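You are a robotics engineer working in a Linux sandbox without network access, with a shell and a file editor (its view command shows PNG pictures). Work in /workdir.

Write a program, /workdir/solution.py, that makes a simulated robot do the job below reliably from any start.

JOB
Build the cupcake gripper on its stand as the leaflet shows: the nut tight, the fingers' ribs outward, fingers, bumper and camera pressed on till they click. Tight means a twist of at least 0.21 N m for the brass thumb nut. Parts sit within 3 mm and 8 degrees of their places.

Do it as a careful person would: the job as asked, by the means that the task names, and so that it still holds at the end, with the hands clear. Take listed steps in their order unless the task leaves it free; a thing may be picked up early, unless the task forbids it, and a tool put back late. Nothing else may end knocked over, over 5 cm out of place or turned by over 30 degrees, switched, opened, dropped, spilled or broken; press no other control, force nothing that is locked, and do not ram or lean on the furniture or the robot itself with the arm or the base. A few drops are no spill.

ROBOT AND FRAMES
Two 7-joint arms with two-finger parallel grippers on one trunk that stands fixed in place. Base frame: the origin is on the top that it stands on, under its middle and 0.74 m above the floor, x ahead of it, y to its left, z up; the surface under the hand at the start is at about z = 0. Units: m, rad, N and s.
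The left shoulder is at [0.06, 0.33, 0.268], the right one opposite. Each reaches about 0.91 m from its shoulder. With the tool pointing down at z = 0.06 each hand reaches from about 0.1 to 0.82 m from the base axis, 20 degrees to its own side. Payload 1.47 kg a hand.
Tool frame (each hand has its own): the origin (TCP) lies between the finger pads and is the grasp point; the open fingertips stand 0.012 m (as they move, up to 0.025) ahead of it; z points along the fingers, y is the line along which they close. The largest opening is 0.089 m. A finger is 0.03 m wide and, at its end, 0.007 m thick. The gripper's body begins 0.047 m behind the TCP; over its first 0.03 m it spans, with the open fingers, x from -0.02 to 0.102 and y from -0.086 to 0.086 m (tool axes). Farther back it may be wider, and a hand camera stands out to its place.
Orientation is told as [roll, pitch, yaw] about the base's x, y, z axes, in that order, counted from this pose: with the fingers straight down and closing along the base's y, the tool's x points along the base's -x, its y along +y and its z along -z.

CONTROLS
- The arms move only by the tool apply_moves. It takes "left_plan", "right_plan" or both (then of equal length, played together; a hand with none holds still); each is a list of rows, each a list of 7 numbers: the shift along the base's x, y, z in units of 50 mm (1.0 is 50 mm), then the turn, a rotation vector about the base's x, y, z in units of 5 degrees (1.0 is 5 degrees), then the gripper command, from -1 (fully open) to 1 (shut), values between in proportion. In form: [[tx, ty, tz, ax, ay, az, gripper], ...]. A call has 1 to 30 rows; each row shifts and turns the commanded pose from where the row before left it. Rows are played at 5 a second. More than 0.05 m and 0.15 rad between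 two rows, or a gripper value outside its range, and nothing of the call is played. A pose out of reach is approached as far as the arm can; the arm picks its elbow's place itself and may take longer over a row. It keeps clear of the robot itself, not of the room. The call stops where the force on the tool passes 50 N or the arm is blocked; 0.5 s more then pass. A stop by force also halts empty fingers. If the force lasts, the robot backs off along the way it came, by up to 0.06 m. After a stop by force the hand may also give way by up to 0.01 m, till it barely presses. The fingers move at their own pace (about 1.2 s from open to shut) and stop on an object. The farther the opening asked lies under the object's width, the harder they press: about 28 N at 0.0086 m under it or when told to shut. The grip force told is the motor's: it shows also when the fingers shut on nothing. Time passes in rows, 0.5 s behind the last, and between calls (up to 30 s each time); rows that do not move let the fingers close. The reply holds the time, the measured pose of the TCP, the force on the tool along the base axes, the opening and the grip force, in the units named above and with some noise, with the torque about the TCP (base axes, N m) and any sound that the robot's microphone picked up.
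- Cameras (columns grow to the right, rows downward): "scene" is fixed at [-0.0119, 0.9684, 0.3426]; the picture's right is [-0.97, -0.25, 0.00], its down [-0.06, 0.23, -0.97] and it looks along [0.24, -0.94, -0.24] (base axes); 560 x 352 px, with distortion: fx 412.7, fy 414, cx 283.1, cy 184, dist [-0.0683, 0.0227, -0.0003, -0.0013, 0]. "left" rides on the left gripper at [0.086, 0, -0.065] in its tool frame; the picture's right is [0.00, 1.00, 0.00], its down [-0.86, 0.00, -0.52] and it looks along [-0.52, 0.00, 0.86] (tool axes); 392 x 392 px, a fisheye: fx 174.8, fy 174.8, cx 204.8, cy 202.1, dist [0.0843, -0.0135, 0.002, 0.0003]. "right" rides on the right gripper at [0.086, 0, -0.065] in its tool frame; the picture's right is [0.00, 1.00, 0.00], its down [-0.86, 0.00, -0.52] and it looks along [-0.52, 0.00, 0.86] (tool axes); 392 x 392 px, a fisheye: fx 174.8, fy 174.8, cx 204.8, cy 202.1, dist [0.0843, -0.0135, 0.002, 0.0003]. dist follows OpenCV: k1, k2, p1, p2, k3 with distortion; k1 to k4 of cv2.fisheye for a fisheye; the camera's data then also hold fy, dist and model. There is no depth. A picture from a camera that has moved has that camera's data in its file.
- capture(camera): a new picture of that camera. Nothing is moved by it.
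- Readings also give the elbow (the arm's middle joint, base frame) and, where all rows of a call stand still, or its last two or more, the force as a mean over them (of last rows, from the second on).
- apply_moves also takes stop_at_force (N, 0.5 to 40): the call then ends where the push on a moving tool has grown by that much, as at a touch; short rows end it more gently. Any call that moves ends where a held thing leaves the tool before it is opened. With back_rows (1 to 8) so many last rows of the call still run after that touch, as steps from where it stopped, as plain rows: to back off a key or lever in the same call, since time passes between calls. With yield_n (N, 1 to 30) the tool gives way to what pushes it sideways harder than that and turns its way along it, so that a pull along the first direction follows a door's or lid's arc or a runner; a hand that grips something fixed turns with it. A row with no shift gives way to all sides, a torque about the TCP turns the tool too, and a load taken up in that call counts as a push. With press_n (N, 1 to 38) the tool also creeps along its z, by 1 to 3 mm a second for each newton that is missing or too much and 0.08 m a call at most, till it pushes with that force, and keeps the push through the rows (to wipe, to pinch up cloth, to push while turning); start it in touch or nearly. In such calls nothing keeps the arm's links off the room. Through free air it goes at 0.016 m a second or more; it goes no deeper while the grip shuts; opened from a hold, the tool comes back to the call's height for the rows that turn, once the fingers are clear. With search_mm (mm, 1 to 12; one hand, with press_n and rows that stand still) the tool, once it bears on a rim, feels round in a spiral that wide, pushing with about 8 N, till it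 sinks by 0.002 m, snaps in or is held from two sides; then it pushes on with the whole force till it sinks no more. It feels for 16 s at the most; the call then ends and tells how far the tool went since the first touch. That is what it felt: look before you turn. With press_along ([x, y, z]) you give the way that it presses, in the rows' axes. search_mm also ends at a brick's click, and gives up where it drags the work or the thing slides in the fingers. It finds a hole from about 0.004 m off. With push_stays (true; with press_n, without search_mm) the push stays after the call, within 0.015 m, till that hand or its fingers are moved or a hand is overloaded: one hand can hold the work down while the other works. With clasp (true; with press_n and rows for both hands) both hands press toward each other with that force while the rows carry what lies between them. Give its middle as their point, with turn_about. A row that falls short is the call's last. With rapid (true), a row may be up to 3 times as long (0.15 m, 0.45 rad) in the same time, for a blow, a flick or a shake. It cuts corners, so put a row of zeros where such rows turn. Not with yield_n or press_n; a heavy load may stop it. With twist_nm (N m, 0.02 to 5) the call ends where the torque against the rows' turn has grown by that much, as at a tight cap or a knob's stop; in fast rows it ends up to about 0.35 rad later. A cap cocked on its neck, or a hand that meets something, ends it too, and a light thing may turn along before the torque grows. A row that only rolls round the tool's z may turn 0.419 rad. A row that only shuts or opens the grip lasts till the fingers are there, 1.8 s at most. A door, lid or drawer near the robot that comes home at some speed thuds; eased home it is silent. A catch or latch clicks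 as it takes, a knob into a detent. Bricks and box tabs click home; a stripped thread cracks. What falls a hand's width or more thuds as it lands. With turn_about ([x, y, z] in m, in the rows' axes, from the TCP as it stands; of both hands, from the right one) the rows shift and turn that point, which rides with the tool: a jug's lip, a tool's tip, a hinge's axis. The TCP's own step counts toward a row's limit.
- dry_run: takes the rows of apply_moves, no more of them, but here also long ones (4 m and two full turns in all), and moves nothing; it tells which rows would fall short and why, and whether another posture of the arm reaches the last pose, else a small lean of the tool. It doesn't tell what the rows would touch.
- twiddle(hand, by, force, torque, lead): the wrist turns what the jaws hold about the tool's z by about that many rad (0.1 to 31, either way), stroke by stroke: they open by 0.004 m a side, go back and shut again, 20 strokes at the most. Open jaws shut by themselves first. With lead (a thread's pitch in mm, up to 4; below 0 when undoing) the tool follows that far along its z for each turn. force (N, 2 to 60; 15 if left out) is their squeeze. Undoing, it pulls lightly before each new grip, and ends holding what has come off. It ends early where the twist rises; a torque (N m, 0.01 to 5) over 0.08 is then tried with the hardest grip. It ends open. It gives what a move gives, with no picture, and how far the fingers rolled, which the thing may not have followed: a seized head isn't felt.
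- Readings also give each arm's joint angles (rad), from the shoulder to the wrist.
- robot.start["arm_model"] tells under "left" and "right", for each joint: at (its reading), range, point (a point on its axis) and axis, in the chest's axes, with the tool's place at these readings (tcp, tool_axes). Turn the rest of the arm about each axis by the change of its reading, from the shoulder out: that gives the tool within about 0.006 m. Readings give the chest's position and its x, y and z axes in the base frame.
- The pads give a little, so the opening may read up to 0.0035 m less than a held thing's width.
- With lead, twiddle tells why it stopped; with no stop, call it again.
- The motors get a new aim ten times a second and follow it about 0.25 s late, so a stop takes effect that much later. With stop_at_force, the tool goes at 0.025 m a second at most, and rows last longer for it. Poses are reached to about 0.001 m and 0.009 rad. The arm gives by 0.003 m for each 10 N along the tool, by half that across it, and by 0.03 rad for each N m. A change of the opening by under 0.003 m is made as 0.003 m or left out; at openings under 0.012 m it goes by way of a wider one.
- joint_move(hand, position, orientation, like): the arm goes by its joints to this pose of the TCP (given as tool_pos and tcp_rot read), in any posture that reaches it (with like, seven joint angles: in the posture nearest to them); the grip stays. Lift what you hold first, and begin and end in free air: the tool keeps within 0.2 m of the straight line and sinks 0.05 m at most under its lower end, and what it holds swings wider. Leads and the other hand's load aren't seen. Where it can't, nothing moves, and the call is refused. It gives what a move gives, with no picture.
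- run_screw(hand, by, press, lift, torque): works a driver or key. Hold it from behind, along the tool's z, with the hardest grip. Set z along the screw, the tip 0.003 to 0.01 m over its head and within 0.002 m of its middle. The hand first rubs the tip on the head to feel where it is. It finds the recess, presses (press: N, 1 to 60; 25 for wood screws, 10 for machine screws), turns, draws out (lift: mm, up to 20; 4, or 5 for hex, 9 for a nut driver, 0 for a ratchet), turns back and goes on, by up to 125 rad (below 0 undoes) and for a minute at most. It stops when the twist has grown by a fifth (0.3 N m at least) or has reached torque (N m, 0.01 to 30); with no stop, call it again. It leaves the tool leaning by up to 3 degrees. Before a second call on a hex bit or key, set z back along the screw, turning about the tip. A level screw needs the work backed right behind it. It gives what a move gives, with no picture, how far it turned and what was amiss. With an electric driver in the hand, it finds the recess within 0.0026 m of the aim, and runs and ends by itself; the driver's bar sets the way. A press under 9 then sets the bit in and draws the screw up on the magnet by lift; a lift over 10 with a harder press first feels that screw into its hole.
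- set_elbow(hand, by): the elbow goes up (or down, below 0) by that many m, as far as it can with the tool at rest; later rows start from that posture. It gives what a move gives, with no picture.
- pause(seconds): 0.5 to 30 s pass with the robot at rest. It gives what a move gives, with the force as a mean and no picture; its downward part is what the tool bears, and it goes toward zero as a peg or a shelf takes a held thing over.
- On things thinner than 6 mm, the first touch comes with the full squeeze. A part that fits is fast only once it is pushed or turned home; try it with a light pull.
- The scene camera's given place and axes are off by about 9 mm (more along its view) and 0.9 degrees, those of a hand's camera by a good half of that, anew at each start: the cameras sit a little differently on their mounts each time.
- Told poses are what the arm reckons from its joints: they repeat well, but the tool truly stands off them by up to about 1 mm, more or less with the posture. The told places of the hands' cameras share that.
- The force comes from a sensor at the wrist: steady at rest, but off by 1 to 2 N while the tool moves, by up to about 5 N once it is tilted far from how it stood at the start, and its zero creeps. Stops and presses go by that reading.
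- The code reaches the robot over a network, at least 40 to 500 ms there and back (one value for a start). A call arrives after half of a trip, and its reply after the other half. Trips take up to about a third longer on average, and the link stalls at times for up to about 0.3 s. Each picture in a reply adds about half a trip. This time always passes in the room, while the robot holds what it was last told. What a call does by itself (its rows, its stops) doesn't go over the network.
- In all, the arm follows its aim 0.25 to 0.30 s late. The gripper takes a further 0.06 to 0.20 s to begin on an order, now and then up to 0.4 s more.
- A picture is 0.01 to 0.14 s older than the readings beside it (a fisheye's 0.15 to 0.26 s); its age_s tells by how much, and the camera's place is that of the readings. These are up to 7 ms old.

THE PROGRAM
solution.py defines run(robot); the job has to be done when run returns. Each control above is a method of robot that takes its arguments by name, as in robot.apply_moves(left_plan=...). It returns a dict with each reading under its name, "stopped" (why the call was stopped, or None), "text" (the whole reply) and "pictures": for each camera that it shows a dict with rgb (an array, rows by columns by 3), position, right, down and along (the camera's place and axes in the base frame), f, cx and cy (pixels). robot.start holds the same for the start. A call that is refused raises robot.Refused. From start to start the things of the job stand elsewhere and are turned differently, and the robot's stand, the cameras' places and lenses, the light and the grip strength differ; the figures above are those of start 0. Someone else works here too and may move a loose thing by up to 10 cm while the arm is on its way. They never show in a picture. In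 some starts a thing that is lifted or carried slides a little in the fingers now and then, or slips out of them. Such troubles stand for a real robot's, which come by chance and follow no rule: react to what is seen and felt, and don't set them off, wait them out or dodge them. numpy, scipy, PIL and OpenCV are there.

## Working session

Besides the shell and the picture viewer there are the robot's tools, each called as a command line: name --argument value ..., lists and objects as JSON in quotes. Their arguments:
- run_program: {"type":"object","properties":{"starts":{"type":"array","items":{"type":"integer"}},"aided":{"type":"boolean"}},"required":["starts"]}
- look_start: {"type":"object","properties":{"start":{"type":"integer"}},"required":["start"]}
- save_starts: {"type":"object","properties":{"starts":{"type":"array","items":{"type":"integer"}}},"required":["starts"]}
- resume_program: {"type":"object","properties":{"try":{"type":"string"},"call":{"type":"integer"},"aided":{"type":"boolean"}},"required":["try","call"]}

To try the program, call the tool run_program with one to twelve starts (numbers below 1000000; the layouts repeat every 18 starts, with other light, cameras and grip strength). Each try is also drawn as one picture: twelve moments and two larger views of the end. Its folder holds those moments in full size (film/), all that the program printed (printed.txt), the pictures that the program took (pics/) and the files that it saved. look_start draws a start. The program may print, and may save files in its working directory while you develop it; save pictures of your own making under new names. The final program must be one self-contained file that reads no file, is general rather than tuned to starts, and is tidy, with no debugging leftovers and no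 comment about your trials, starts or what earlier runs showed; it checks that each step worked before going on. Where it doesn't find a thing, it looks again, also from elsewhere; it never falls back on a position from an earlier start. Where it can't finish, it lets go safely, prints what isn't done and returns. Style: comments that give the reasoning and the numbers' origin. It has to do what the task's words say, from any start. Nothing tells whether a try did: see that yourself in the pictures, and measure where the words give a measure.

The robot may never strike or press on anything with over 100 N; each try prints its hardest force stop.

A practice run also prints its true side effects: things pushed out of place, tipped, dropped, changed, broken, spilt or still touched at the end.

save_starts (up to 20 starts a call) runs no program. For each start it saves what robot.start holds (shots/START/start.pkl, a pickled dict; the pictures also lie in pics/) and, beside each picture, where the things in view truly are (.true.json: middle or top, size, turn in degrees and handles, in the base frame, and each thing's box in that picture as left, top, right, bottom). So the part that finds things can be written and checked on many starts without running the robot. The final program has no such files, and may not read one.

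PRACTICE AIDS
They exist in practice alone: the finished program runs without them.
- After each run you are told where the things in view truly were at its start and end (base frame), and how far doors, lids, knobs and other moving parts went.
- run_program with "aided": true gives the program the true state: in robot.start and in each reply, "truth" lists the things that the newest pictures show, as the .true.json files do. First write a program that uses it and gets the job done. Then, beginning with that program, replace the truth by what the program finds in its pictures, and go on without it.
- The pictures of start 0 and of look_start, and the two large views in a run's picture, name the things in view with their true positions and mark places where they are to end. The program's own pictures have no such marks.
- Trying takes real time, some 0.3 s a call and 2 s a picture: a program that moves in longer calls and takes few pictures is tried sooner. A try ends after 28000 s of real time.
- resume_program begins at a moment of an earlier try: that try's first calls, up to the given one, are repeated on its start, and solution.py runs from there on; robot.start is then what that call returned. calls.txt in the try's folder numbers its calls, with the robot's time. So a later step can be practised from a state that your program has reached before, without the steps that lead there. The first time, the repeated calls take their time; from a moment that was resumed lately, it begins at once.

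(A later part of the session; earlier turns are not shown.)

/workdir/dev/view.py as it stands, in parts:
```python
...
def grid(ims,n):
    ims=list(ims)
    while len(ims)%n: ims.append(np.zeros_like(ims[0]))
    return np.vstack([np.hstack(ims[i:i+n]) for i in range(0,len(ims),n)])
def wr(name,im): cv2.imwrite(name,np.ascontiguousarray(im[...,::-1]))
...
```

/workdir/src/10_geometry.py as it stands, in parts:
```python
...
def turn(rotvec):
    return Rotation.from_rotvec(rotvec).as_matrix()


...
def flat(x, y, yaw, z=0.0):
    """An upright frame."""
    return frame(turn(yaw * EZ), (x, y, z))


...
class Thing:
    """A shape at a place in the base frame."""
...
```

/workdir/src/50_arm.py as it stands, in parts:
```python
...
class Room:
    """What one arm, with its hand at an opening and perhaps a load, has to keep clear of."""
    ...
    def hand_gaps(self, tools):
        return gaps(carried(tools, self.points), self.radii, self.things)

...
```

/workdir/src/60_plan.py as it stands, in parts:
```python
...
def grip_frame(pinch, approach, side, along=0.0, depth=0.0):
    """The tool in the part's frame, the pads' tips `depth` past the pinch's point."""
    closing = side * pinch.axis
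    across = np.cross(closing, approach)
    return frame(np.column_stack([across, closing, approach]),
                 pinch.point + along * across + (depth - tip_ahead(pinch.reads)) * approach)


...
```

```bash
cd /workdir && cat solution.py; ls runs/012_start0 runs/012_start0/film | head -40; cat dev/maps.py dev/view.py
```

```text
import numpy as np, cv2, pickle, time
from scipy.spatial.transform import Rotation as Rot
R0=np.diag([-1.,1.,-1.])
def rv(v): return Rot.from_rotvec(v).as_matrix()
def rpy2R(r): return Rot.from_euler('xyz',r).as_matrix()@R0
def R2rpy(R): return Rot.from_matrix(R@R0).as_euler('xyz')
def ori(yaw=0,pitch=0,roll=0): return rv([0,0,np.radians(yaw)])@rv([0,np.radians(pitch),0])@rv([np.radians(roll),0,0])@R0
CAM=np.array([0.086,0,-0.065])
class X:
    def __init__(s,robot):
        s.r=robot; s.last=robot.start; s.g={'left':-1.,'right':-1.}; s.log=[]
    def pose(s,h): return np.array(s.last[h+'_tool_pos']), rpy2R(s.last[h+'_tcp_rot'])
    def call(s,name,show=False,**k):
        r=getattr(s.r,name)(**k)
        if 'left_tool_pos' in r: s.last=r
        if show: print(name,{a:b for a,b in k.items() if 'plan' not in a},'\n',r['text'])
        elif r.get('stopped'): print('STOPPED',r['stopped'])
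        return r
    def go(s,h,p,R=None,g=None,step=0.03,astep=0.1,show=False,still=0,**k):
        p0,Ra=s.pose(h)
        if R is None: R=Ra
        if g is not None: s.g[h]=g
        d=np.array(p)-p0; w=Rot.from_matrix(R@Ra.T).as_rotvec()
        n=int(max(1,np.ceil(np.linalg.norm(d)/step),np.ceil(np.linalg.norm(w)/astep)))
        rows=[[*(d/n/0.05),*(np.degrees(w)/n/5),s.g[h]]]*n+[[0,0,0,0,0,0,s.g[h]]]*still
        rows=[[float(x) for x in r] for r in rows]
        for i in range(0,len(rows),30):
            r=s.call('apply_moves',show=show,**{h+'_plan':rows[i:i+30]},**k)
            if r['stopped']: break
        return r
    def shot(s,h,tag):
        r=s.call('capture',camera=h)
        s.log.append((tag,r['pictures'][h],{k:v for k,v in s.last.items() if k!='pictures'}))
        return r
    def save(s,name='log.pkl'): pickle.dump(s.log,open(name,'wb'))
    def camat(s,h,c,R,**k):
        return s.go(h,np.array(c)-R@CAM,R,**k)
def skew(v): return np.array([[0,-v[2],v[1]],[v[2],0,-v[0]],[-v[1],v[0],0]])
class Kin:
    def __init__(s,start,h):
        m=start['arm_model'][h]; c=np.array(start['chest position'])
        s.at=np.array(m['at']); s.lo,s.hi=np.array(m['range']).T
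        s.pt=np.array(m['point'])+c; s.ax=np.array(m['axis']); s.ax/=np.linalg.norm(s.ax,axis=1)[:,None]
        s.tcp=np.array(m['tcp'])+c; s.R=np.array(m['tool_axes']).T
        s.K=np.array([skew(a) for a in s.ax]); s.K2=s.K@s.K
    def fk(s,q):
        q=np.atleast_2d(q); d=q-s.at; n=len(q)
        R=np.tile(np.eye(3),(n,1,1)); t=np.zeros((n,3)); P=np.empty((n,7,3)); A=np.empty((n,7,3))
        for i in range(7):
            P[:,i]=R@s.pt[i]+t; A[:,i]=R@s.ax[i]
            R=R@(np.eye(3)+np.sin(d[:,i])[:,None,None]*s.K[i]+(1-np.cos(d[:,i]))[:,None,None]*s.K2[i])
            t=P[:,i]-R@s.pt[i]
        return R@s.tcp+t,R@s.R,P,A
    def ik(s,p,R,q,pref=None,w=np.array([0,0,1.,0,0,0,0]),it=60):
        q=np.atleast_2d(np.array(q,float)).copy()
        for k in range(it):
            pp,RR,P,A=s.fk(q)
            e=np.concatenate([p-pp,0.3*Rot.from_matrix(R@RR.transpose(0,2,1)).as_rotvec()],1)
            J=np.concatenate([np.cross(A,pp[:,None]-P),0.3*A],2).transpose(0,2,1)
            Ji=J.transpose(0,2,1)@np.linalg.inv(J@J.transpose(0,2,1)+1e-4*np.eye(6))
            z=np.zeros_like(q) if pref is None or k>it-6 else 0.5*w*(pref-q)
            dq=z+(Ji@(e[...,None]-J@z[...,None]))[...,0]
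            q+=dq*np.minimum(1,0.4/np.abs(dq).max(1,keepdims=True).clip(1e-9))
        q[:,6]=(q[:,6]+np.pi)%(2*np.pi)-np.pi
        return q,np.linalg.norm(e,axis=1)
    def planar(s,p,R,j7=None):
        az=np.arctan2(p[1]-s.pt[0,1],p[0]-s.pt[0,0])*s.ax[0,2]
        seeds=np.array([[az,0.2,0,1.6,0,1.2,j] for j in (-2,0,2)])
        q,e=s.ik(np.array(p),R,seeds,pref=np.zeros(7)); i=np.argmin(e+1e-3*np.abs(q[:,4]))
        return q[i],e[i]
def jm(x,h,p,R,q=None,**k):
    if not hasattr(x,'kin'): x.kin={a:Kin(x.r.start,a) for a in ('left','right')}
    if q is None: q,e=x.kin[h].planar(p,R)
    t=x.last['time_s']
    r=x.call('joint_move',hand=h,position=[float(v) for v in p],orientation=[float(v) for v in R2rpy(R)],like=[float(v) for v in q],**k)
    print('jm',h,np.round(q,2),'->',np.round(r[h+'_joint angles'],2),round(r['time_s']-t,1),'s')
    return r
S=np.array([0.340,0.070])
def G(w): return float(np.clip(1-2*w/0.0887,-1,1))
def tip(w): return 0.012-0.042+np.sqrt(0.055**2-(w/2-0.0089)**2)
def brief(x,h,tag,r=None):
    r=r or x.last
    extra=[l for l in r['text'].split('\n') if not l.startswith(('left_','right_','chest','time_s')) and 'joints allow' not in l]
    print(f"[{tag}] t={r['time_s']} p={r[h+'_tool_pos']} rot={np.round(np.degrees(r[h+'_tcp_rot']),1)} F={r[h+'_contact_force']} T={r[h+'_ft_torque']} w={r[h+'_width']} gf={r[h+'_grasp_force']}",extra)
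def truth(x,h,name,near,tag=''):
    r=x.shot(h,name+' '+tag); T=[t for t in r['truth'] if name in t['name']]
    if not T: print('not seen',name); return None
    t=min(T,key=lambda t:np.linalg.norm(np.array(t['centre'][:2])-near[:2])); print('   truth',tag,t['name'],t['centre'],t['yaw'],t['tilt'],t['foot_top_z']); return t
def grip(x,h,w=None):
    x.g[h]=1. if w is None else G(w)
    return x.call('apply_moves',**{h+'_plan':[[0,0,0,0,0,0,x.g[h]]]*3})
def j7(x,h,p,R):
    if not hasattr(x,'kin'): x.kin={a:Kin(x.r.start,a) for a in ('left','right')}
    return x.kin[h].planar(p,R)[0][6]
def carry(x,h,p,yaw,**k):
    p0,R=x.pose(h); y0=np.degrees(R2rpy(R)[2]); q0=x.last[h+'_joint angles'][6]; q1=j7(x,h,p,ori(yaw))
    az=np.degrees(np.arctan2(p[1]-x.kin[h].pt[0,1],p[0]-0.06)-np.arctan2(p0[1]-x.kin[h].pt[0,1],p0[0]-0.06))
    want=az+np.degrees(q1-q0)*x.kin[h].ax[6,2]; d=(yaw-y0-want+180)%360-180+want
    if abs(d)>150: x.go(h,(p0+p)/2,ori(y0+d/2))
    return x.go(h,p,ori(yaw),**k)
def fine(x,h,p,R=None):
    x.go(h,p,R,still=1); return x.go(h,p,R,still=1)
def press(x,h,n,search=None,rows=3,**k):
    if search: k['search_mm']=search
    return x.call('apply_moves',**{h+'_plan':[[0,0,0,0,0,0,x.g[h]]]*rows},press_n=n,**k)
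def up(x,h,z,**k):
    p,R=x.pose(h); return x.go(h,[p[0],p[1],z],**k)
def pick(x,h,name,near,ztip,w,wo,place,rel,sym=180,off=0.,pyaws=(0,)):
    """rel: tool yaw minus part yaw"""
    near=np.array(near); jm(x,h,[near[0],near[1],0.2],ori(150 if h=='left' else -150)); grip(x,h,wo)
    t=truth(x,h,name,near); c=np.array(t['centre']); a=np.radians(t['yaw']); c[:2]+=off*np.array([np.cos(a),np.sin(a)])
    opts=[(max(abs(j7(x,h,[c[0],c[1],0.1],ori(t['yaw']+rel+k))),abs(j7(x,h,[*place,0.15],ori(py+rel+k)))),t['yaw']+rel+k,py+rel+k) for k in range(0,360,sym) for py in pyaws]
    _,y,yp=min(opts); carry(x,h,np.array([c[0],c[1],0.15]),y)
    fine(x,h,[c[0],c[1],ztip+tip(w)],ori(y)); brief(x,h,'at grasp'); grip(x,h); brief(x,h,'gripped'); truth(x,h,name,c,'gripped')
    return yp
def setup(robot,n=0):
    x=X(robot); x.last=robot.pause(seconds=0.5)
    if 'arm_model' not in robot.start: robot.start.update({k:v for k,v in pickle.load(open(f'/workdir/shots/{n}/start.pkl','rb')).items() if k in('arm_model','chest position')})
    for h in x.g: x.g[h]=1. if x.last[h+'_grasp_force']>5 else G(x.last[h+'_width'])
    return x
def best(x,h,p,R):
    K=x.kin[h]; az=np.arctan2(p[1]-K.pt[0,1],p[0]-K.pt[0,0])*K.ax[0,2]
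    seeds=np.array([[az,0.2,0,1.6,a,1.2,j] for j in (-2,0,2) for a in (-1,0,1)])
    q,e=K.ik(np.array(p),R,seeds,pref=np.zeros(7)); ok=(e<1e-3)&(q>K.lo+.1).all(1)&(q<K.hi-.1).all(1)
    return q[np.argmin(~ok*10+np.abs(q[:,4]))]
def standup(x,h,o,Rp,th,sg,w,rad,spot,name,du=0.):
    u=-Rp[:,2]; W=np.array([0,0,1.]); th=np.radians(th)
    z=u*np.sin(th)-W*np.cos(th); xx=sg*(u*np.cos(th)+W*np.sin(th)); R=np.c_[xx,np.cross(z,xx),z]
    T=np.array([o[0],o[1],0.0015+0.015*np.sin(th)])-u*(0.0015+du+0.015*np.cos(th)); p=T-tip(w)*z
    pre=p+[0,0,0.15]; jm(x,h,pre,R,best(x,h,pre,R)); grip(x,h,0.05); truth(x,h,name,o,'before')
    x.go(h,p+[0,0,0.02],R); fine(x,h,p,R); brief(x,h,'at'); grip(x,h); brief(x,h,'grip'); truth(x,h,name,o,'gripped')
    Rg=R.T@Rp; pg=R.T@(o-p)
    x.go(h,p+[0,0,0.06],R); R2=rv(np.cross(Rp[:,2],W)*np.pi/2)@R; p2=np.array([*spot,0])-R2@pg
    x.go(h,p2+[0,0,0.06],R2); brief(x,h,'turned'); truth(x,h,name,o,'turned'); print(x.last[h+'_joint angles'])
    x.go(h,p2+[0,0,0.008],R2); x.go(h,p2-[0,0,0.003],R2,stop_at_force=3); brief(x,h,'set'); truth(x,h,name,o,'set')
    grip(x,h,0.055); x.go(h,p2-0.05*R2[:,2]); up(x,h,0.2); truth(x,h,name,o,'left')
def run(robot):
    x=setup(robot); h='right'; j7(x,h,[.3,-.3,.2],ori(0))
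    P=S+0.044*np.array([-1,0])
    x.go(h,x.pose(h)[0]+[0,0,0.003])
    press(x,h,25,3); brief(x,h,'search'); truth(x,h,'blue',P,'pressed')
    x.go(h,x.pose(h)[0]+[0,0,0.005],stop_at_force=4); brief(x,h,'pull')
    grip(x,h,0.04); up(x,h,0.3); truth(x,h,'blue',P,'done')
    a=np.radians(-115); A=np.array([np.cos(a),np.sin(a),0]); B=np.array([-np.sin(a),np.cos(a),0])
    o=np.array([0.429,-0.019,0.012])-0.0215*A
    jm(x,h,[0.429,-0.1,0.3],ori(-115))
    standup(x,h,o,np.c_[B,[0,0,1],A],35,-1,0.024,0.012,[0.42,-0.2],'camera')
    up(x,h,0.3)
    P=S+0.080*np.array([-1,-1])/2**.5
    yp=pick(x,h,'camera',[0.42,-0.2],0.018,0.024,0.05,P,0,90,0.,(45,))
    print(yp); yp=45
    up(x,h,0.24); carry(x,h,np.array([*P,0.24]),yp); fine(x,h,[*P,0.10],ori(yp)); brief(x,h,'above'); truth(x,h,'camera',P,'above')
    x.go(h,[*P,0.07],stop_at_force=4); brief(x,h,'down'); truth(x,h,'camera',P,'down')
    press(x,h,25,3); brief(x,h,'press'); truth(x,h,'camera',P,'pressed')
    x.go(h,x.pose(h)[0]+[0,0,0.005],stop_at_force=4); brief(x,h,'pull')
    grip(x,h,0.04); up(x,h,0.3); truth(x,h,'camera',P,'done')
    x.save()
runs/012_start0:
calls.txt
film
film.png
log.pkl
pics
printed.txt
solution.py

runs/012_start0/film:
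00_470s.png
01_498s.png
02_498s.png
03_524s.png
04_554s.png
05_554s.png
06_584s.png
07_584s.png
08_616s.png
09_651s.png
10_651s.png
11_657s.png
import json,numpy as np,cv2,pickle,sys
sys.path.insert(0,'dev')
from view import grid
def things(n):
    T=[]
    for c in ('left','right','scene'):
        for t in json.load(open(f'shots/{n}/pics/000_{c}.true.json'))['things']:
            if not any(u['name']==t['name'] and np.allclose(u['centre'],t['centre'],atol=3e-3) for u in T): T.append(t)
    return T
if __name__=='__main__':
    ims=[]
    col={'hub':(0,130,255),'mount':(255,255,255),'disc':(0,0,255),'nut':(0,180,200),'bumper':(0,200,0),'camera':(0,0,0),'blue':(255,120,0),'leaflet':(200,200,200),'board':(100,160,200)}
    for n in range(18):
        im=np.full((420,620,3),90,'u1'); f=lambda x,y:(int(310-y*330),int(360-x*330))
        for t in things(n):
            c=[v for k,v in col.items() if k in t['name']][0]; a=np.radians(t['yaw']); s=t['size'][:2]
            if 'blue' in t['name']: s=[0.029,0.078]
            if 'camera' in t['name']: s=[0.043,0.024]
            P=np.array([[1,1],[1,-1],[-1,-1],[-1,1]])*np.array(s)/2@np.array([[np.cos(a),np.sin(a)],[-np.sin(a),np.cos(a)]])+t['centre'][:2]
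            cv2.polylines(im,[np.array([f(*p) for p in P])],True,c,2)
            if 'board' in t['name']:
                b=a+np.pi/2; R=np.array([[np.cos(b),-np.sin(b)],[np.sin(b),np.cos(b)]]); S=np.array(t['centre'][:2])-R@[-0.09,0.235]
                P=np.array([[1,1],[1,-1],[-1,-1],[-1,1]])*0.076@R.T+S; cv2.polylines(im,[np.array([f(*p) for p in P])],True,(180,180,180),1)
                cv2.line(im,f(*S),f(*(S+R@[-0.06,-0.06])),(180,180,180),2); print(n,S.round(3),round(np.degrees(b)),len(things(n)))
        for y in (0.33,-0.33): cv2.circle(im,f(0.06,y),20,(255,255,255),1)
        cv2.circle(im,f(0,0),17,(0,0,0),1); cv2.putText(im,str(n),(5,25),0,1,(0,255,255),2); cv2.rectangle(im,(0,0),(619,419),(0,0,0),1)
        ims.append(im)
    cv2.imwrite('tmp/m0.png',grid(ims[:9],3)); cv2.imwrite('tmp/m1.png',grid(ims[9:],3))
import pickle,sys,cv2,numpy as np
def unfish(p,f=300,W=600,H=600,Rv=np.eye(3),interp=cv2.INTER_CUBIC):
    u,v=np.meshgrid(np.arange(W)-W/2,np.arange(H)-H/2)
    d=np.stack([u/f,v/f,np.ones_like(u)],-1)@Rv.T
    return samp(p,d,interp)
def samp(p,d,interp=cv2.INTER_CUBIC):
    r=np.hypot(d[...,0],d[...,1]); th=np.arctan2(r,d[...,2]); k=p['dist']
    td=th*(1+k[0]*th**2+k[1]*th**4+k[2]*th**6+k[3]*th**8)
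    mx=p['cx']+p['f']*td*d[...,0]/np.maximum(r,1e-9); my=p['cy']+p['fy']*td*d[...,1]/np.maximum(r,1e-9)
    return cv2.remap(p['rgb'],mx.astype('f4'),my.astype('f4'),interp)
def plane(p,o,a,b,W,H,res):
    u,v=np.meshgrid((np.arange(W)-W/2)*res,(np.arange(H)-H/2)*res)
    P=np.array(o)+u[...,None]*np.array(a)+v[...,None]*np.array(b)-p['position']
    return samp(p,P@np.array([p['right'],p['down'],p['along']]).T)
def grid(ims,n):
    ims=list(ims)
    while len(ims)%n: ims.append(np.zeros_like(ims[0]))
    return np.vstack([np.hstack(ims[i:i+n]) for i in range(0,len(ims),n)])
def wr(name,im): cv2.imwrite(name,np.ascontiguousarray(im[...,::-1]))
def ruled(p,o,a,b,W,H,res,step=0.005,gain=1.0,lab=True,alpha=0.3):
    im=np.clip(plane(p,o,a,b,W,H,res)*gain,0,255).astype('u1'); ov=im.copy()
    for k in range(-40,41):
        x=int(round(W/2+k*step/res)); y=int(round(H/2+k*step/res)); c=(255,255,0) if k%2==0 else (0,255,255)
        cv2.line(ov,(x,0),(x,H),c,1); cv2.line(ov,(0,y),(W,y),c,1)
    im=cv2.addWeighted(im,1-alpha,ov,alpha,0)
    for k in range(-40,41,2):
        x=int(round(W/2+k*step/res)); y=int(round(H/2+k*step/res))
        cv2.putText(im,f'{k*step*1000:.0f}',(x-8,12),0,0.4,(255,255,255),1); cv2.putText(im,f'{-k*step*1000:.0f}',(2,y+4),0,0.4,(255,255,255),1)
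    return im
```

View /workdir/start0/pics/000_scene.png

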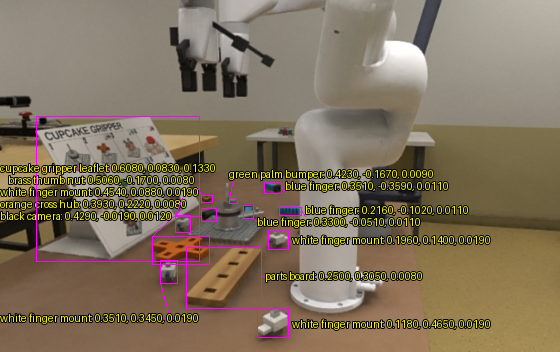

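View /workdir/tmp/m0.png

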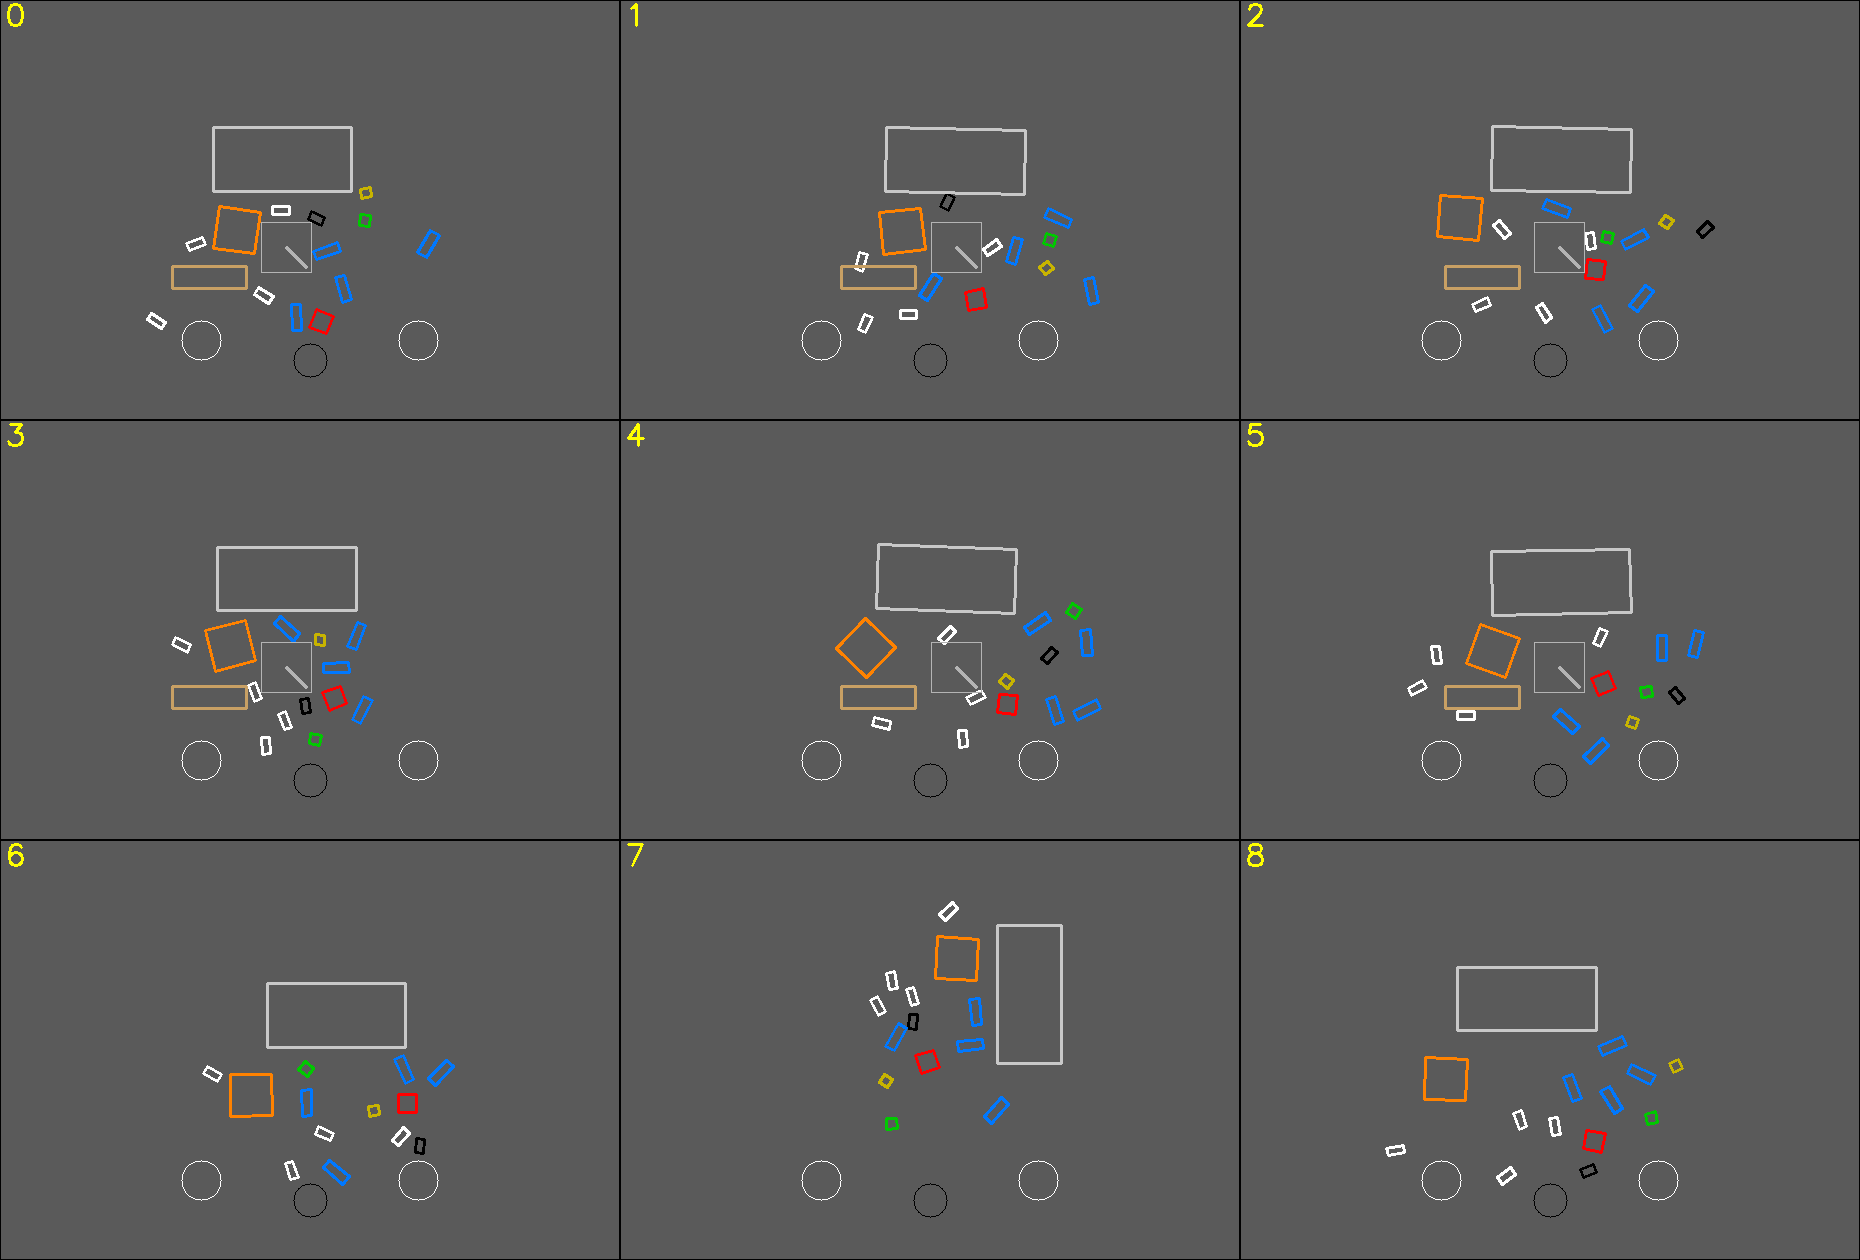

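View /workdir/tmp/m1.png

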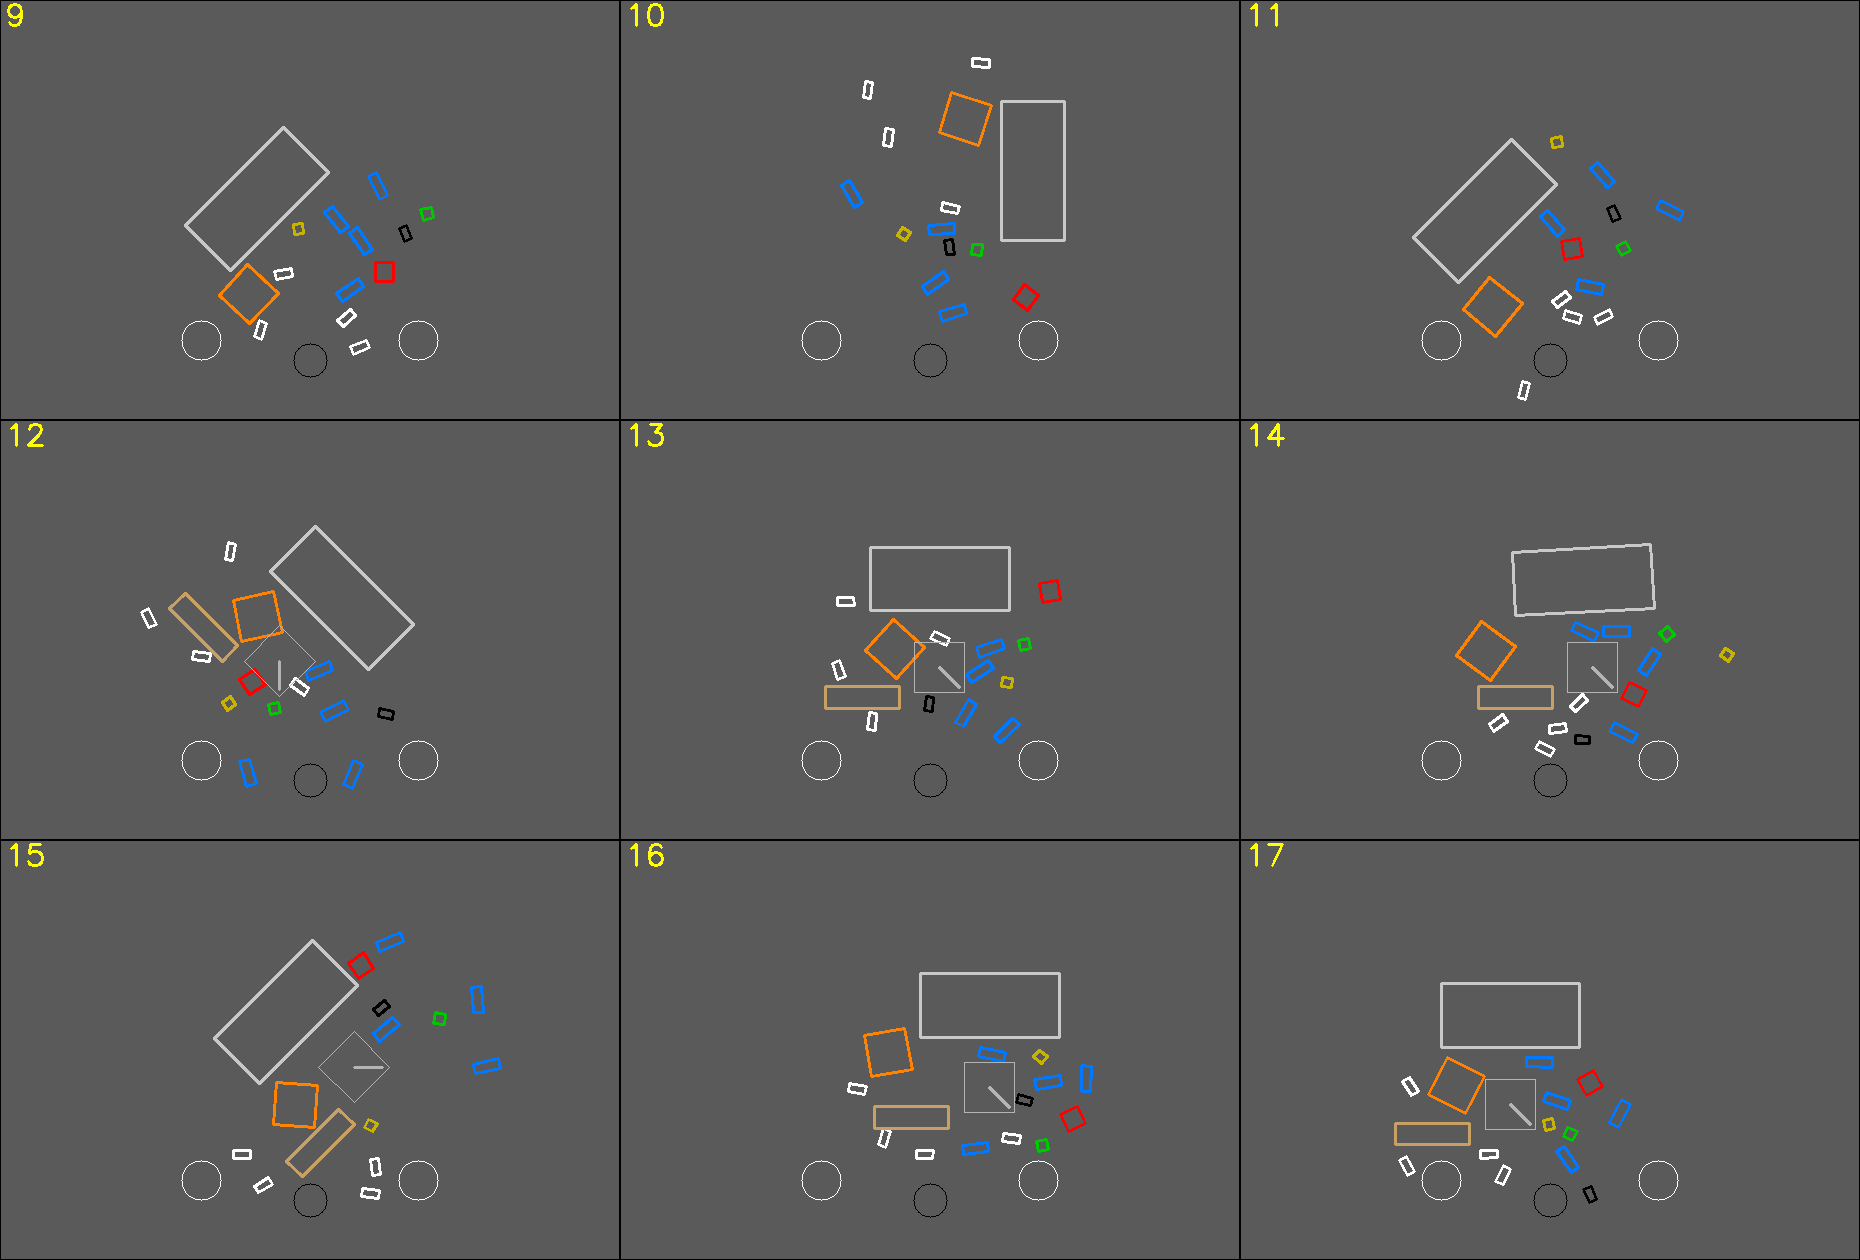

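View /workdir/runs/012_start0/film.png

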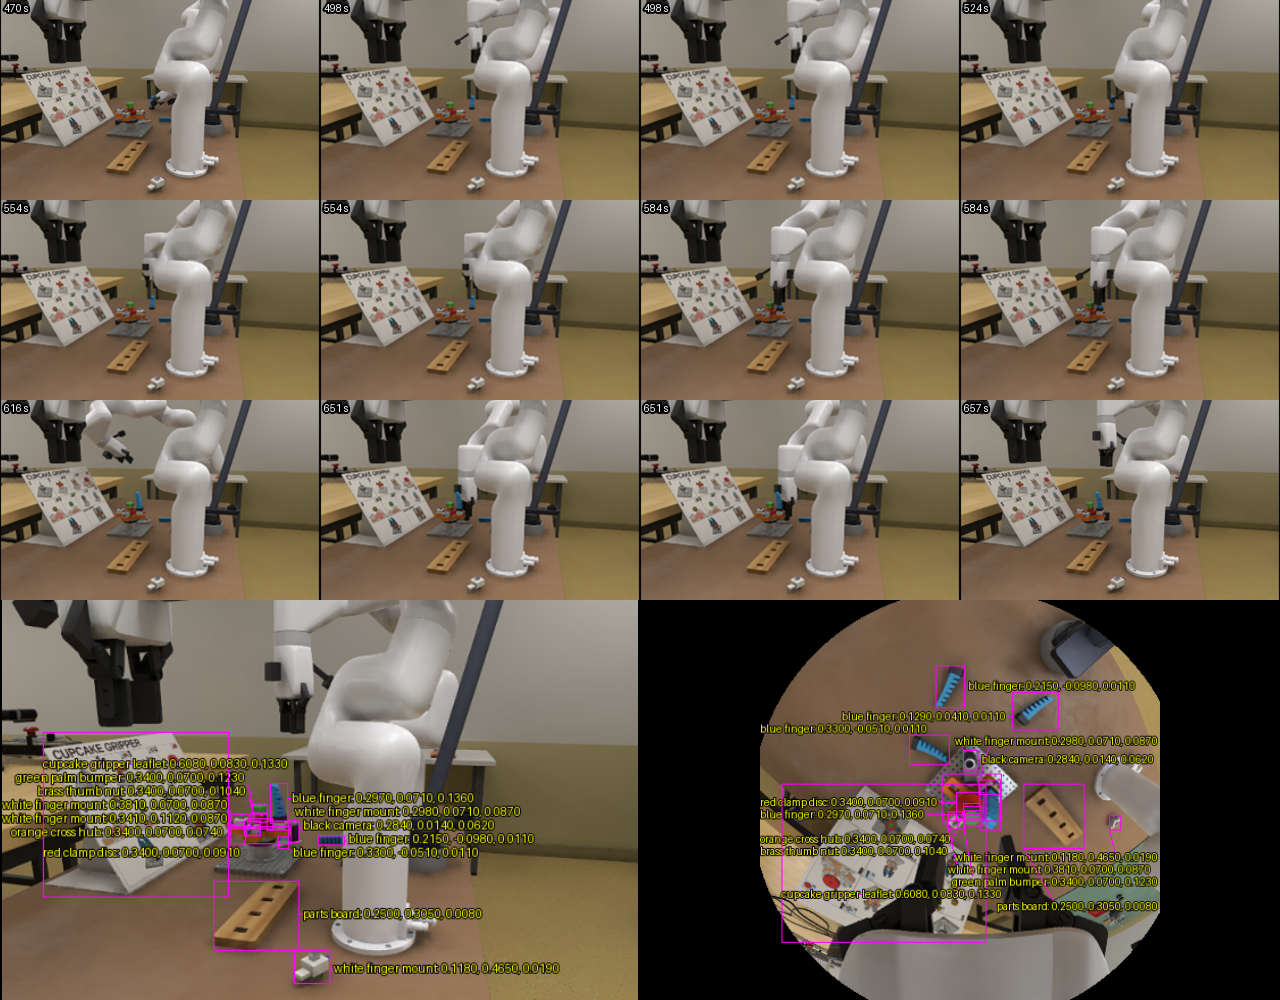

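```bash
cd /workdir && for r in 009 010 011 012; do echo == $r; grep -v "truth\|^jm" runs/${r}_start0/printed.txt | cut -c1-420 | grep -i "twid\|twist\|press\|search\|pull\|down\|torque\|roll" | head -24; done; grep -h "^jm" runs/012_start0/printed.txt | head; tail -30 runs/012_start0/calls.txt | cut -c1-150
```

```text
== 009
[twiddle] t=326.9 p=[0.3397, 0.0702, 0.1305] rot=[7.000e-01 1.000e-01 1.222e+02] F=[0.2, 0.8, -0.4] T=[-0.12, 0.03, 0.0] w=0.0445 gf=0.0 ['fingers rolled: 12.008', 'strokes: 5']
[twiddle] t=377.7 p=[0.3395, 0.0703, 0.1273] rot=[  0.8  -0.6 154.3] F=[0.6, 0.5, 0.0] T=[-0.07, 0.09, 0.0] w=0.0447 gf=0.0 ['fingers rolled: 12.008', 'strokes: 5']
STOPPED the twist at the wrist rose to the torque asked for
[twiddle] t=403.9 p=[0.3401, 0.0701, 0.1266] rot=[-1.000e-01 -1.000e+00 -1.385e+02] F=[0.1, 0.6, 0.0] T=[-0.08, 0.02, 0.0] w=0.0428 gf=0.1 ['fingers rolled: 2.67', 'strokes: 3', 'stopped: the twist at the wrist rose to the torque asked for']
STOPPED stopped in row 3 (right hand): the torque grew by the amount asked; the commanded pose is now the measured one
[twist] t=407.2 p=[0.3401, 0.0701, 0.1266] rot=[   0.    -1.  -139.2] F=[-0.1, 0.7, -0.1] T=[-0.1, 0.0, -0.12] w=0.0285 gf=28.0 ['stopped in row 3 (right hand): the torque grew by the amount asked; the commanded pose is now the measured one']
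[down] t=432.0 p=[0.34, 0.0705, 0.1438] rot=[-1.00e-01  0.00e+00 -1.35e+02] F=[0.3, 0.4, 0.2] T=[-0.07, 0.08, 0.0] w=0.032 gf=28.2 ["stopped in row 2 (right hand): the force on the tool changed by as much as was asked; the commanded pose now lies on the row's line, as far along as the tool got"]
[search] t=440.5 p=[0.3401, 0.07, 0.1397] rot=[  -0.8    1.4 -135. ] F=[0.8, 1.1, -0.8] T=[-0.04, 0.05, -0.02] w=0.032 gf=28.3 ['the right tool went since the first touch: [0.0, -0.0007, -0.0039]', 'heard: snap', 'stopped in row 3 (right hand): it sank and bears again, or is held from two sides; the commanded pose is now the measured one']
[pull] t=441.9 p=[0.3401, 0.07, 0.1397] rot=[  -0.8    1.4 -135. ] F=[0.4, 0.8, -0.6] T=[-0.12, 0.06, 0.01] w=0.032 gf=27.7 ["stopped in row 1 (right hand): the force on the tool changed by as much as was asked; the commanded pose now lies on the row's line, as far along as the tool got"]
== 010
[down] t=499.9 p=[0.2954, 0.0701, 0.1402] rot=[ -0.2  -0.2 179.9] F=[0.4, 0.6, -0.1] T=[-0.08, 0.07, -0.01] w=0.0 gf=21.8 []
[press] t=501.6 p=[0.2964, 0.0702, 0.1298] rot=[-1.000e-01  1.000e-01  1.799e+02] F=[-2.7, -7.0, 18.9] T=[-0.33, 0.12, -0.03] w=0.0 gf=21.4 []
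== 011
[down] t=570.4 p=[0.2968, 0.071, 0.1607] rot=[  0.    0.3 179.7] F=[0.3, 0.3, 0.8] T=[-0.09, 0.08, 0.0] w=0.02 gf=27.8 ["stopped in row 2 (right hand): the force on the tool changed by as much as was asked; the commanded pose now lies on the row's line, as far along as the tool got"]
[press] t=572.0 p=[0.2979, 0.0719, 0.1599] rot=[1.000e-01 4.000e-01 1.797e+02] F=[-0.9, -3.8, 19.9] T=[-0.4, 0.27, -0.01] w=0.02 gf=28.0 []
== 012
[search] t=581.2 p=[0.2942, 0.0705, 0.1512] rot=[ -0.2   1.8 179.6] F=[0.8, 0.6, 1.1] T=[-0.15, 0.08, 0.0] w=0.02 gf=28.0 ['the right tool went since the first touch: [-0.004, -0.0016, -0.0086]', 'heard: snap', 'stopped in row 3 (right hand): it sank and bears again, or is held from two sides; the commanded pose is now the measured one']
[pull] t=582.6 p=[0.2942, 0.0704, 0.1512] rot=[ -0.2   1.8 179.6] F=[0.9, 1.1, 0.0] T=[-0.15, 0.1, 0.0] w=0.02 gf=27.6 ["stopped in row 1 (right hand): the force on the tool changed by as much as was asked; the commanded pose now lies on the row's line, as far along as the tool got"]
[down] t=643.1 p=[0.284, 0.0136, 0.0929] rot=[ 0.1 -0.2 45. ] F=[0.7, -0.6, 1.8] T=[0.1, 0.06, -0.01] w=0.024 gf=27.9 ["stopped in row 1 (right hand): the force on the tool changed by as much as was asked; the commanded pose now lies on the row's line, as far along as the tool got"]
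[press] t=650.8 p=[0.283, 0.0128, 0.0827] rot=[ 0.2 -1.2 43. ] F=[1.2, 0.8, 0.8] T=[-0.04, 0.12, -0.03] w=0.024 gf=28.3 ['the right tool went since the first touch: [-0.0019, -0.0022, -0.0094]', 'heard: snap', 'stopped in row 3 (right hand): it sank and bears again, or is held from two sides; the commanded pose is now the measured one']
[pull] t=652.1 p=[0.283, 0.0128, 0.0827] rot=[ 0.2 -1.2 43. ] F=[1.1, 0.9, -0.2] T=[-0.05, 0.13, -0.03] w=0.024 gf=27.8 ["stopped in row 1 (right hand): the force on the tool changed by as much as was asked; the commanded pose now lies on the row's line, as far along as the tool got"]
jm right [ 0.56 -0.15 -0.    2.    0.    1.3  -0.58] -> [ 0.53 -0.15  0.02  2.    0.    1.3  -0.58] 3.0 s
jm right [ 0.69 -0.15 -0.    2.53  0.92  0.32  1.87] -> [ 0.65 -0.15  0.04  2.53  0.92  0.32  1.87] 3.7 s
jm right [ 0.35 -0.26 -0.    2.39  0.    1.01 -0.18] -> [ 0.35 -0.26 -0.    2.4  -0.    1.   -0.18] 4.0 s
280 607.5 s apply_moves
281 608.9 s apply_moves
282 609.1 s capture
283 611.1 s apply_moves
284 612.2 s apply_moves
285 614.0 s apply_moves
286 614.1 s capture
287 615.7 s apply_moves
288 619.7 s joint_move
289 621.2 s apply_moves
290 621.5 s capture
291 622.8 s apply_moves
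292 624.5 s apply_moves
293 625.6 s apply_moves
294 627.5 s apply_moves
295 627.7 s capture
296 630.1 s apply_moves
297 634.3 s apply_moves
298 638.4 s apply_moves
299 640.3 s apply_moves
300 641.5 s apply_moves
301 641.6 s capture
302 643.1 s apply_moves
303 643.3 s capture
304 650.8 s apply_moves
305 651.0 s capture
306 652.1 s apply_moves
307 653.9 s apply_moves
308 656.2 s apply_moves
309 656.4 s capture
```

```bash
cd /workdir && export OMP_NUM_THREADS=1 && cat > tmp/t.py <<'E'
exec(open('dev/load.py').read())
hub=flat(0,0,45*DEG)
th=[Thing(STAND,np.eye(4)),Thing(HUB,hub@flat(0,0,0,.066))]+[Thing(S,hub@flat(0,0,a*90*DEG)@flat(.044,0,0,z)) for a in range(4) for S,z in((MOUNT,.068),(FINGER,.097))]+[Thing(BUMPER,flat(0,0,0,.114))]
pin=KINDS['camera'].pinches[0]
for tips in (14,18,22):
  for lean in (0,8,12,16,20,25):
    out=[]
    for yaw in (0,15,30):
        g=grip_frame(pin,turn(lean*DEG*EY)@-EZ,-1,depth=pin.point[2]-tips*MM)
        tool=flat(.08,0,yaw*DEG,.04)@g
        out+=[Room(None,th,w).hand_gaps(tool[None])[0]*1000 for w in (.024,.04)]
    print(tips,lean,np.round(tool[:3,0],2),np.round(out,1))
E
python3 tmp/t.py
```

```text
14 0 [0.87 0.5  0.  ] [ 0.5  0.5 -6.5 -6.5 -5.8 -5.8]
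14 8 [ 0.86  0.5  -0.14] [ 1.8  1.8  2.7  2.7 -0.2 -0.2]
14 12 [ 0.85  0.49 -0.21] [7.3 7.3 7.2 7.2 4.5 3. ]
14 16 [ 0.83  0.48 -0.28] [9.8 9.6 9.8 8.5 8.2 6.2]
14 20 [ 0.81  0.47 -0.34] [9.1 9.7 9.1 8.5 9.1 8. ]
14 25 [ 0.78  0.45 -0.42] [8.1 9.  8.1 8.7 8.1 8.9]
18 0 [0.87 0.5  0.  ] [-0.3 -0.3 -5.4 -5.4 -7.9 -7.9]
18 8 [ 0.86  0.5  -0.14] [2.2 2.2 4.1 4.1 1.1 0.9]
18 12 [ 0.85  0.49 -0.21] [7.9 7.9 8.7 8.7 5.7 3.8]
18 16 [ 0.83  0.48 -0.28] [10.2 10.4 10.2  9.1  8.5  7.4]
18 20 [ 0.81  0.47 -0.34] [10.2 10.6 10.2  9.2  9.5  8.4]
18 25 [ 0.78  0.45 -0.42] [10.1 11.  10.2  9.5 10.2  9.3]
22 0 [0.87 0.5  0.  ] [-1.1 -1.1 -4.2 -4.2 -8.5 -8.5]
22 8 [ 0.86  0.5  -0.14] [2.6 2.6 5.5 5.5 2.1 2. ]
22 12 [ 0.85  0.49 -0.21] [ 8.5  8.5 10.2  9.3  7.5  4.6]
22 16 [ 0.83  0.48 -0.28] [11.5 11.2 10.8  9.6  8.8  8. ]
22 20 [ 0.81  0.47 -0.34] [11.3 11.6 10.9  9.9 10.4  8.8]
22 25 [ 0.78  0.45 -0.42] [11.1 12.2 11.  10.3 11.  10. ]
```

```bash
cd /workdir && cat dev/e2.py | head -40; python3 - <<'E'
import pickle
s=pickle.load(open('shots/0/start.pkl','rb'))
print([k for k in s]); print(s['arm_model']['left']['range']); print(s['pictures']['left'].keys())
print(s['text'][:1500])
E
cat runs/012_start0/calls.txt | head -5; ls runs/012_start0/pics | head -5
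```

```text
def run(robot):
    x=X(robot)
    pickle.dump(robot.start['truth'],open('truth.pkl','wb'))
    x.go('right',[0.3,-0.4,0.33])
    S=np.array([0.33,0.08,0])
    for yaw,c in ((0,[-0.05,0,0.3]),(0,[-0.03,0,0.22]),(-60,[0,0,0.22]),(-120,[0,0.03,0.22]),(60,[0,-0.05,0.22]),(120,[0,-0.0,0.22])):
        x.camat('left',S+c,ori(yaw),still=2); x.shot('left',f'stand {yaw}')
    x.camat('left',S+[-0.03,0,0.25],ori(0))
    x.camat('left',S+[-0.14,0,0.15],ori(0,-15),still=2); x.shot('left','standside')
    x.camat('left',S+[-0.14,0,0.11],ori(0,-15),still=2); x.shot('left','standside')
    x.camat('left',S+[-0.14,0,0.2],ori(0))
    for c,yaw in (([0.196,0.14],57),([0.196,0.14],-33)):
        R=ori(yaw); a=rv([0,0,np.radians(yaw)])[:,0]
        x.camat('left',np.array([*c,0.22]),R)
        x.camat('left',np.array([*c,0.14]),R,still=2); x.shot('left','mount top')
        x.camat('left',np.array([*c,0.13])-0.08*a,R,still=2); x.shot('left','mount obl')
        x.camat('left',np.array([*c,0.22]),R)
    x.camat('left',[0.37,0.222,0.22],ori(0))
    x.camat('left',[0.37,0.222,0.13],ori(0),still=2); x.shot('left','hub')
    x.camat('left',[0.25,0.345,0.12],ori(0),still=2); x.shot('left','mount obl')
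    x.camat('left',[0.22,0.345,0.07],ori(0,-35),still=2); x.shot('left','mount side')
    x.camat('left',[0.22,0.345,0.2],ori(0,0))
    x.go('left',[0.3,0.45,0.3],ori(0))
    for tag,c,h in (('finger',[0.216,-0.102],0.12),('disc',[0.116,-0.035],0.12),('bumper',[0.423,-0.167],0.11),('finger',[0.351,-0.359],0.12)):
        x.camat('right',[*c,0.22],ori(0))
        x.camat('right',[*c,h],ori(0),still=2); x.shot('right',tag)
        x.camat('right',[*c,0.22],ori(0))
    x.camat('right',[0.25,-0.30,0.2],ori(-30,-25))
    x.camat('right',[0.24,-0.295,0.07],ori(-30,-35),still=2); x.shot('right','finger side')
    x.camat('right',[0.25,-0.30,0.2],ori(-30,-25))
    x.camat('right',[0.36,-0.45,0.2],ori(100,0))
    x.camat('right',[0.43,-0.49,0.2],ori(150,0))
    x.camat('right',[0.45,-0.42,0.2],ori(150,-10))
    x.camat('right',[0.45,-0.42,0.1],ori(150,-20),still=2); x.shot('right','finger end')
    x.camat('right',[0.45,-0.42,0.25],ori(100,0))
    x.camat('right',[0.44,-0.12,0.2],ori(90,0))
    x.camat('right',[0.44,-0.12,0.115],ori(90,0),still=2); x.shot('right','cam')
    x.save()
['stopped', 'text', 'time_s', 'left_tool_pos', 'left_tcp_rot', 'left_contact_force', 'left_ft_torque', 'left_width', 'left_grasp_force', 'left_joint angles', 'left_elbow', 'right_tool_pos', 'right_tcp_rot', 'right_contact_force', 'right_ft_torque', 'right_width', 'right_grasp_force', 'right_joint angles', 'right_elbow', 'chest position', 'chest axes', 'pictures', 'arm_model']
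[[-3.05433, 3.05433], [-2.02458, 2.05949], [-3.05433, 3.05433], [-0.05236, 3.15905], [-3.05433, 3.05433], [-1.65806, 3.10669], [-3.05433, 3.05433]]
dict_keys(['position', 'right', 'down', 'along', 'f', 'cx', 'cy', 'fy', 'dist', 'model', 'age_s', 'rgb'])
time_s: 0.0
left_tool_pos: [0.3598, 0.1545, 0.351]
left_tcp_rot: [-0.002, 0.0, 0.002]
left_contact_force: [0.0, 0.0, 0.0]
left_ft_torque: [0.0, 0.0, 0.0]
left_width: 0.0887
left_grasp_force: 0.0
left_joint angles: [1.094, -0.497, -0.424, 2.108, -0.197, 1.492, -2.409]
left_elbow: [0.034, 0.427, 0.548]
right_tool_pos: [0.3768, -0.1059, 0.3322]
right_tcp_rot: [0.0, 0.002, 0.0]
right_contact_force: [0.0, 0.0, 0.0]
right_ft_torque: [0.0, 0.0, 0.0]
right_width: 0.0887
right_grasp_force: 0.0
right_joint angles: [0.824, -0.312, -0.175, 2.054, -0.054, 1.396, -2.477]
right_elbow: [0.039, -0.3662, 0.5629]
chest position: [-0.0, 0.0, 0.2679]
chest axes: [[1.0, 0.0004, 0.0], [-0.0004, 1.0, 0.0], [0.0, 0.0, 1.0]]
1 2.8 s joint_move
2 6.2 s joint_move
3 7.5 s apply_moves
4 7.7 s capture
5 9.8 s apply_moves
304_right.json
304_right.png
308_right.json
308_right.png
313_right.json
```

```bash
cd /workdir && export OMP_NUM_THREADS=1 && cat > tmp/t.py <<'E'
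exec(open('dev/load.py').read())
ims=[]
for n in (0,7,12,15):
    s=pickle.load(open(f'shots/{n}/start.pkl','rb')); p=s['pictures']['scene']
    R=np.array([p['right'],p['down'],p['along']]); K=np.array([[p['f'],0,p['cx']],[0,p['fy'],p['cy']],[0,0,1]])
    im=cv2.resize(p['rgb'],None,fx=2,fy=2,interpolation=cv2.INTER_CUBIC)
    pr=lambda P: (cv2.projectPoints((np.array(P,float)-p['position'])@R.T,np.zeros(3),np.zeros(3),K,np.array(p['dist']))[0][:,0]*2+0.5)
    for x in np.arange(-0.3,0.11,0.05):
        q=pr([[x,0,z] for z in np.arange(0,0.6,0.05)]); cv2.polylines(im,[q.astype(int)],False,(255,255,0) if abs(x)<1e-6 else (0,255,255),1)
    for z in np.arange(0,0.6,0.05):
        q=pr([[x,0,z] for x in np.arange(-0.3,0.11,0.05)]); cv2.polylines(im,[q.astype(int)],False,(0,255,255),1); cv2.putText(im,'%.2f'%z,tuple(q[0].astype(int)),0,0.4,(255,255,0))
    ims.append(im); print(n,p['position'])
wr('tmp/a.png',grid(ims,2))
E
python3 tmp/t.py
```

```text
0 [-0.0119  0.9684  0.3426]
7 [1.3497 0.5532 1.0807]
12 [-0.5793 -0.0111  1.1507]
15 [ 0.4535 -0.9776  0.7645]
```

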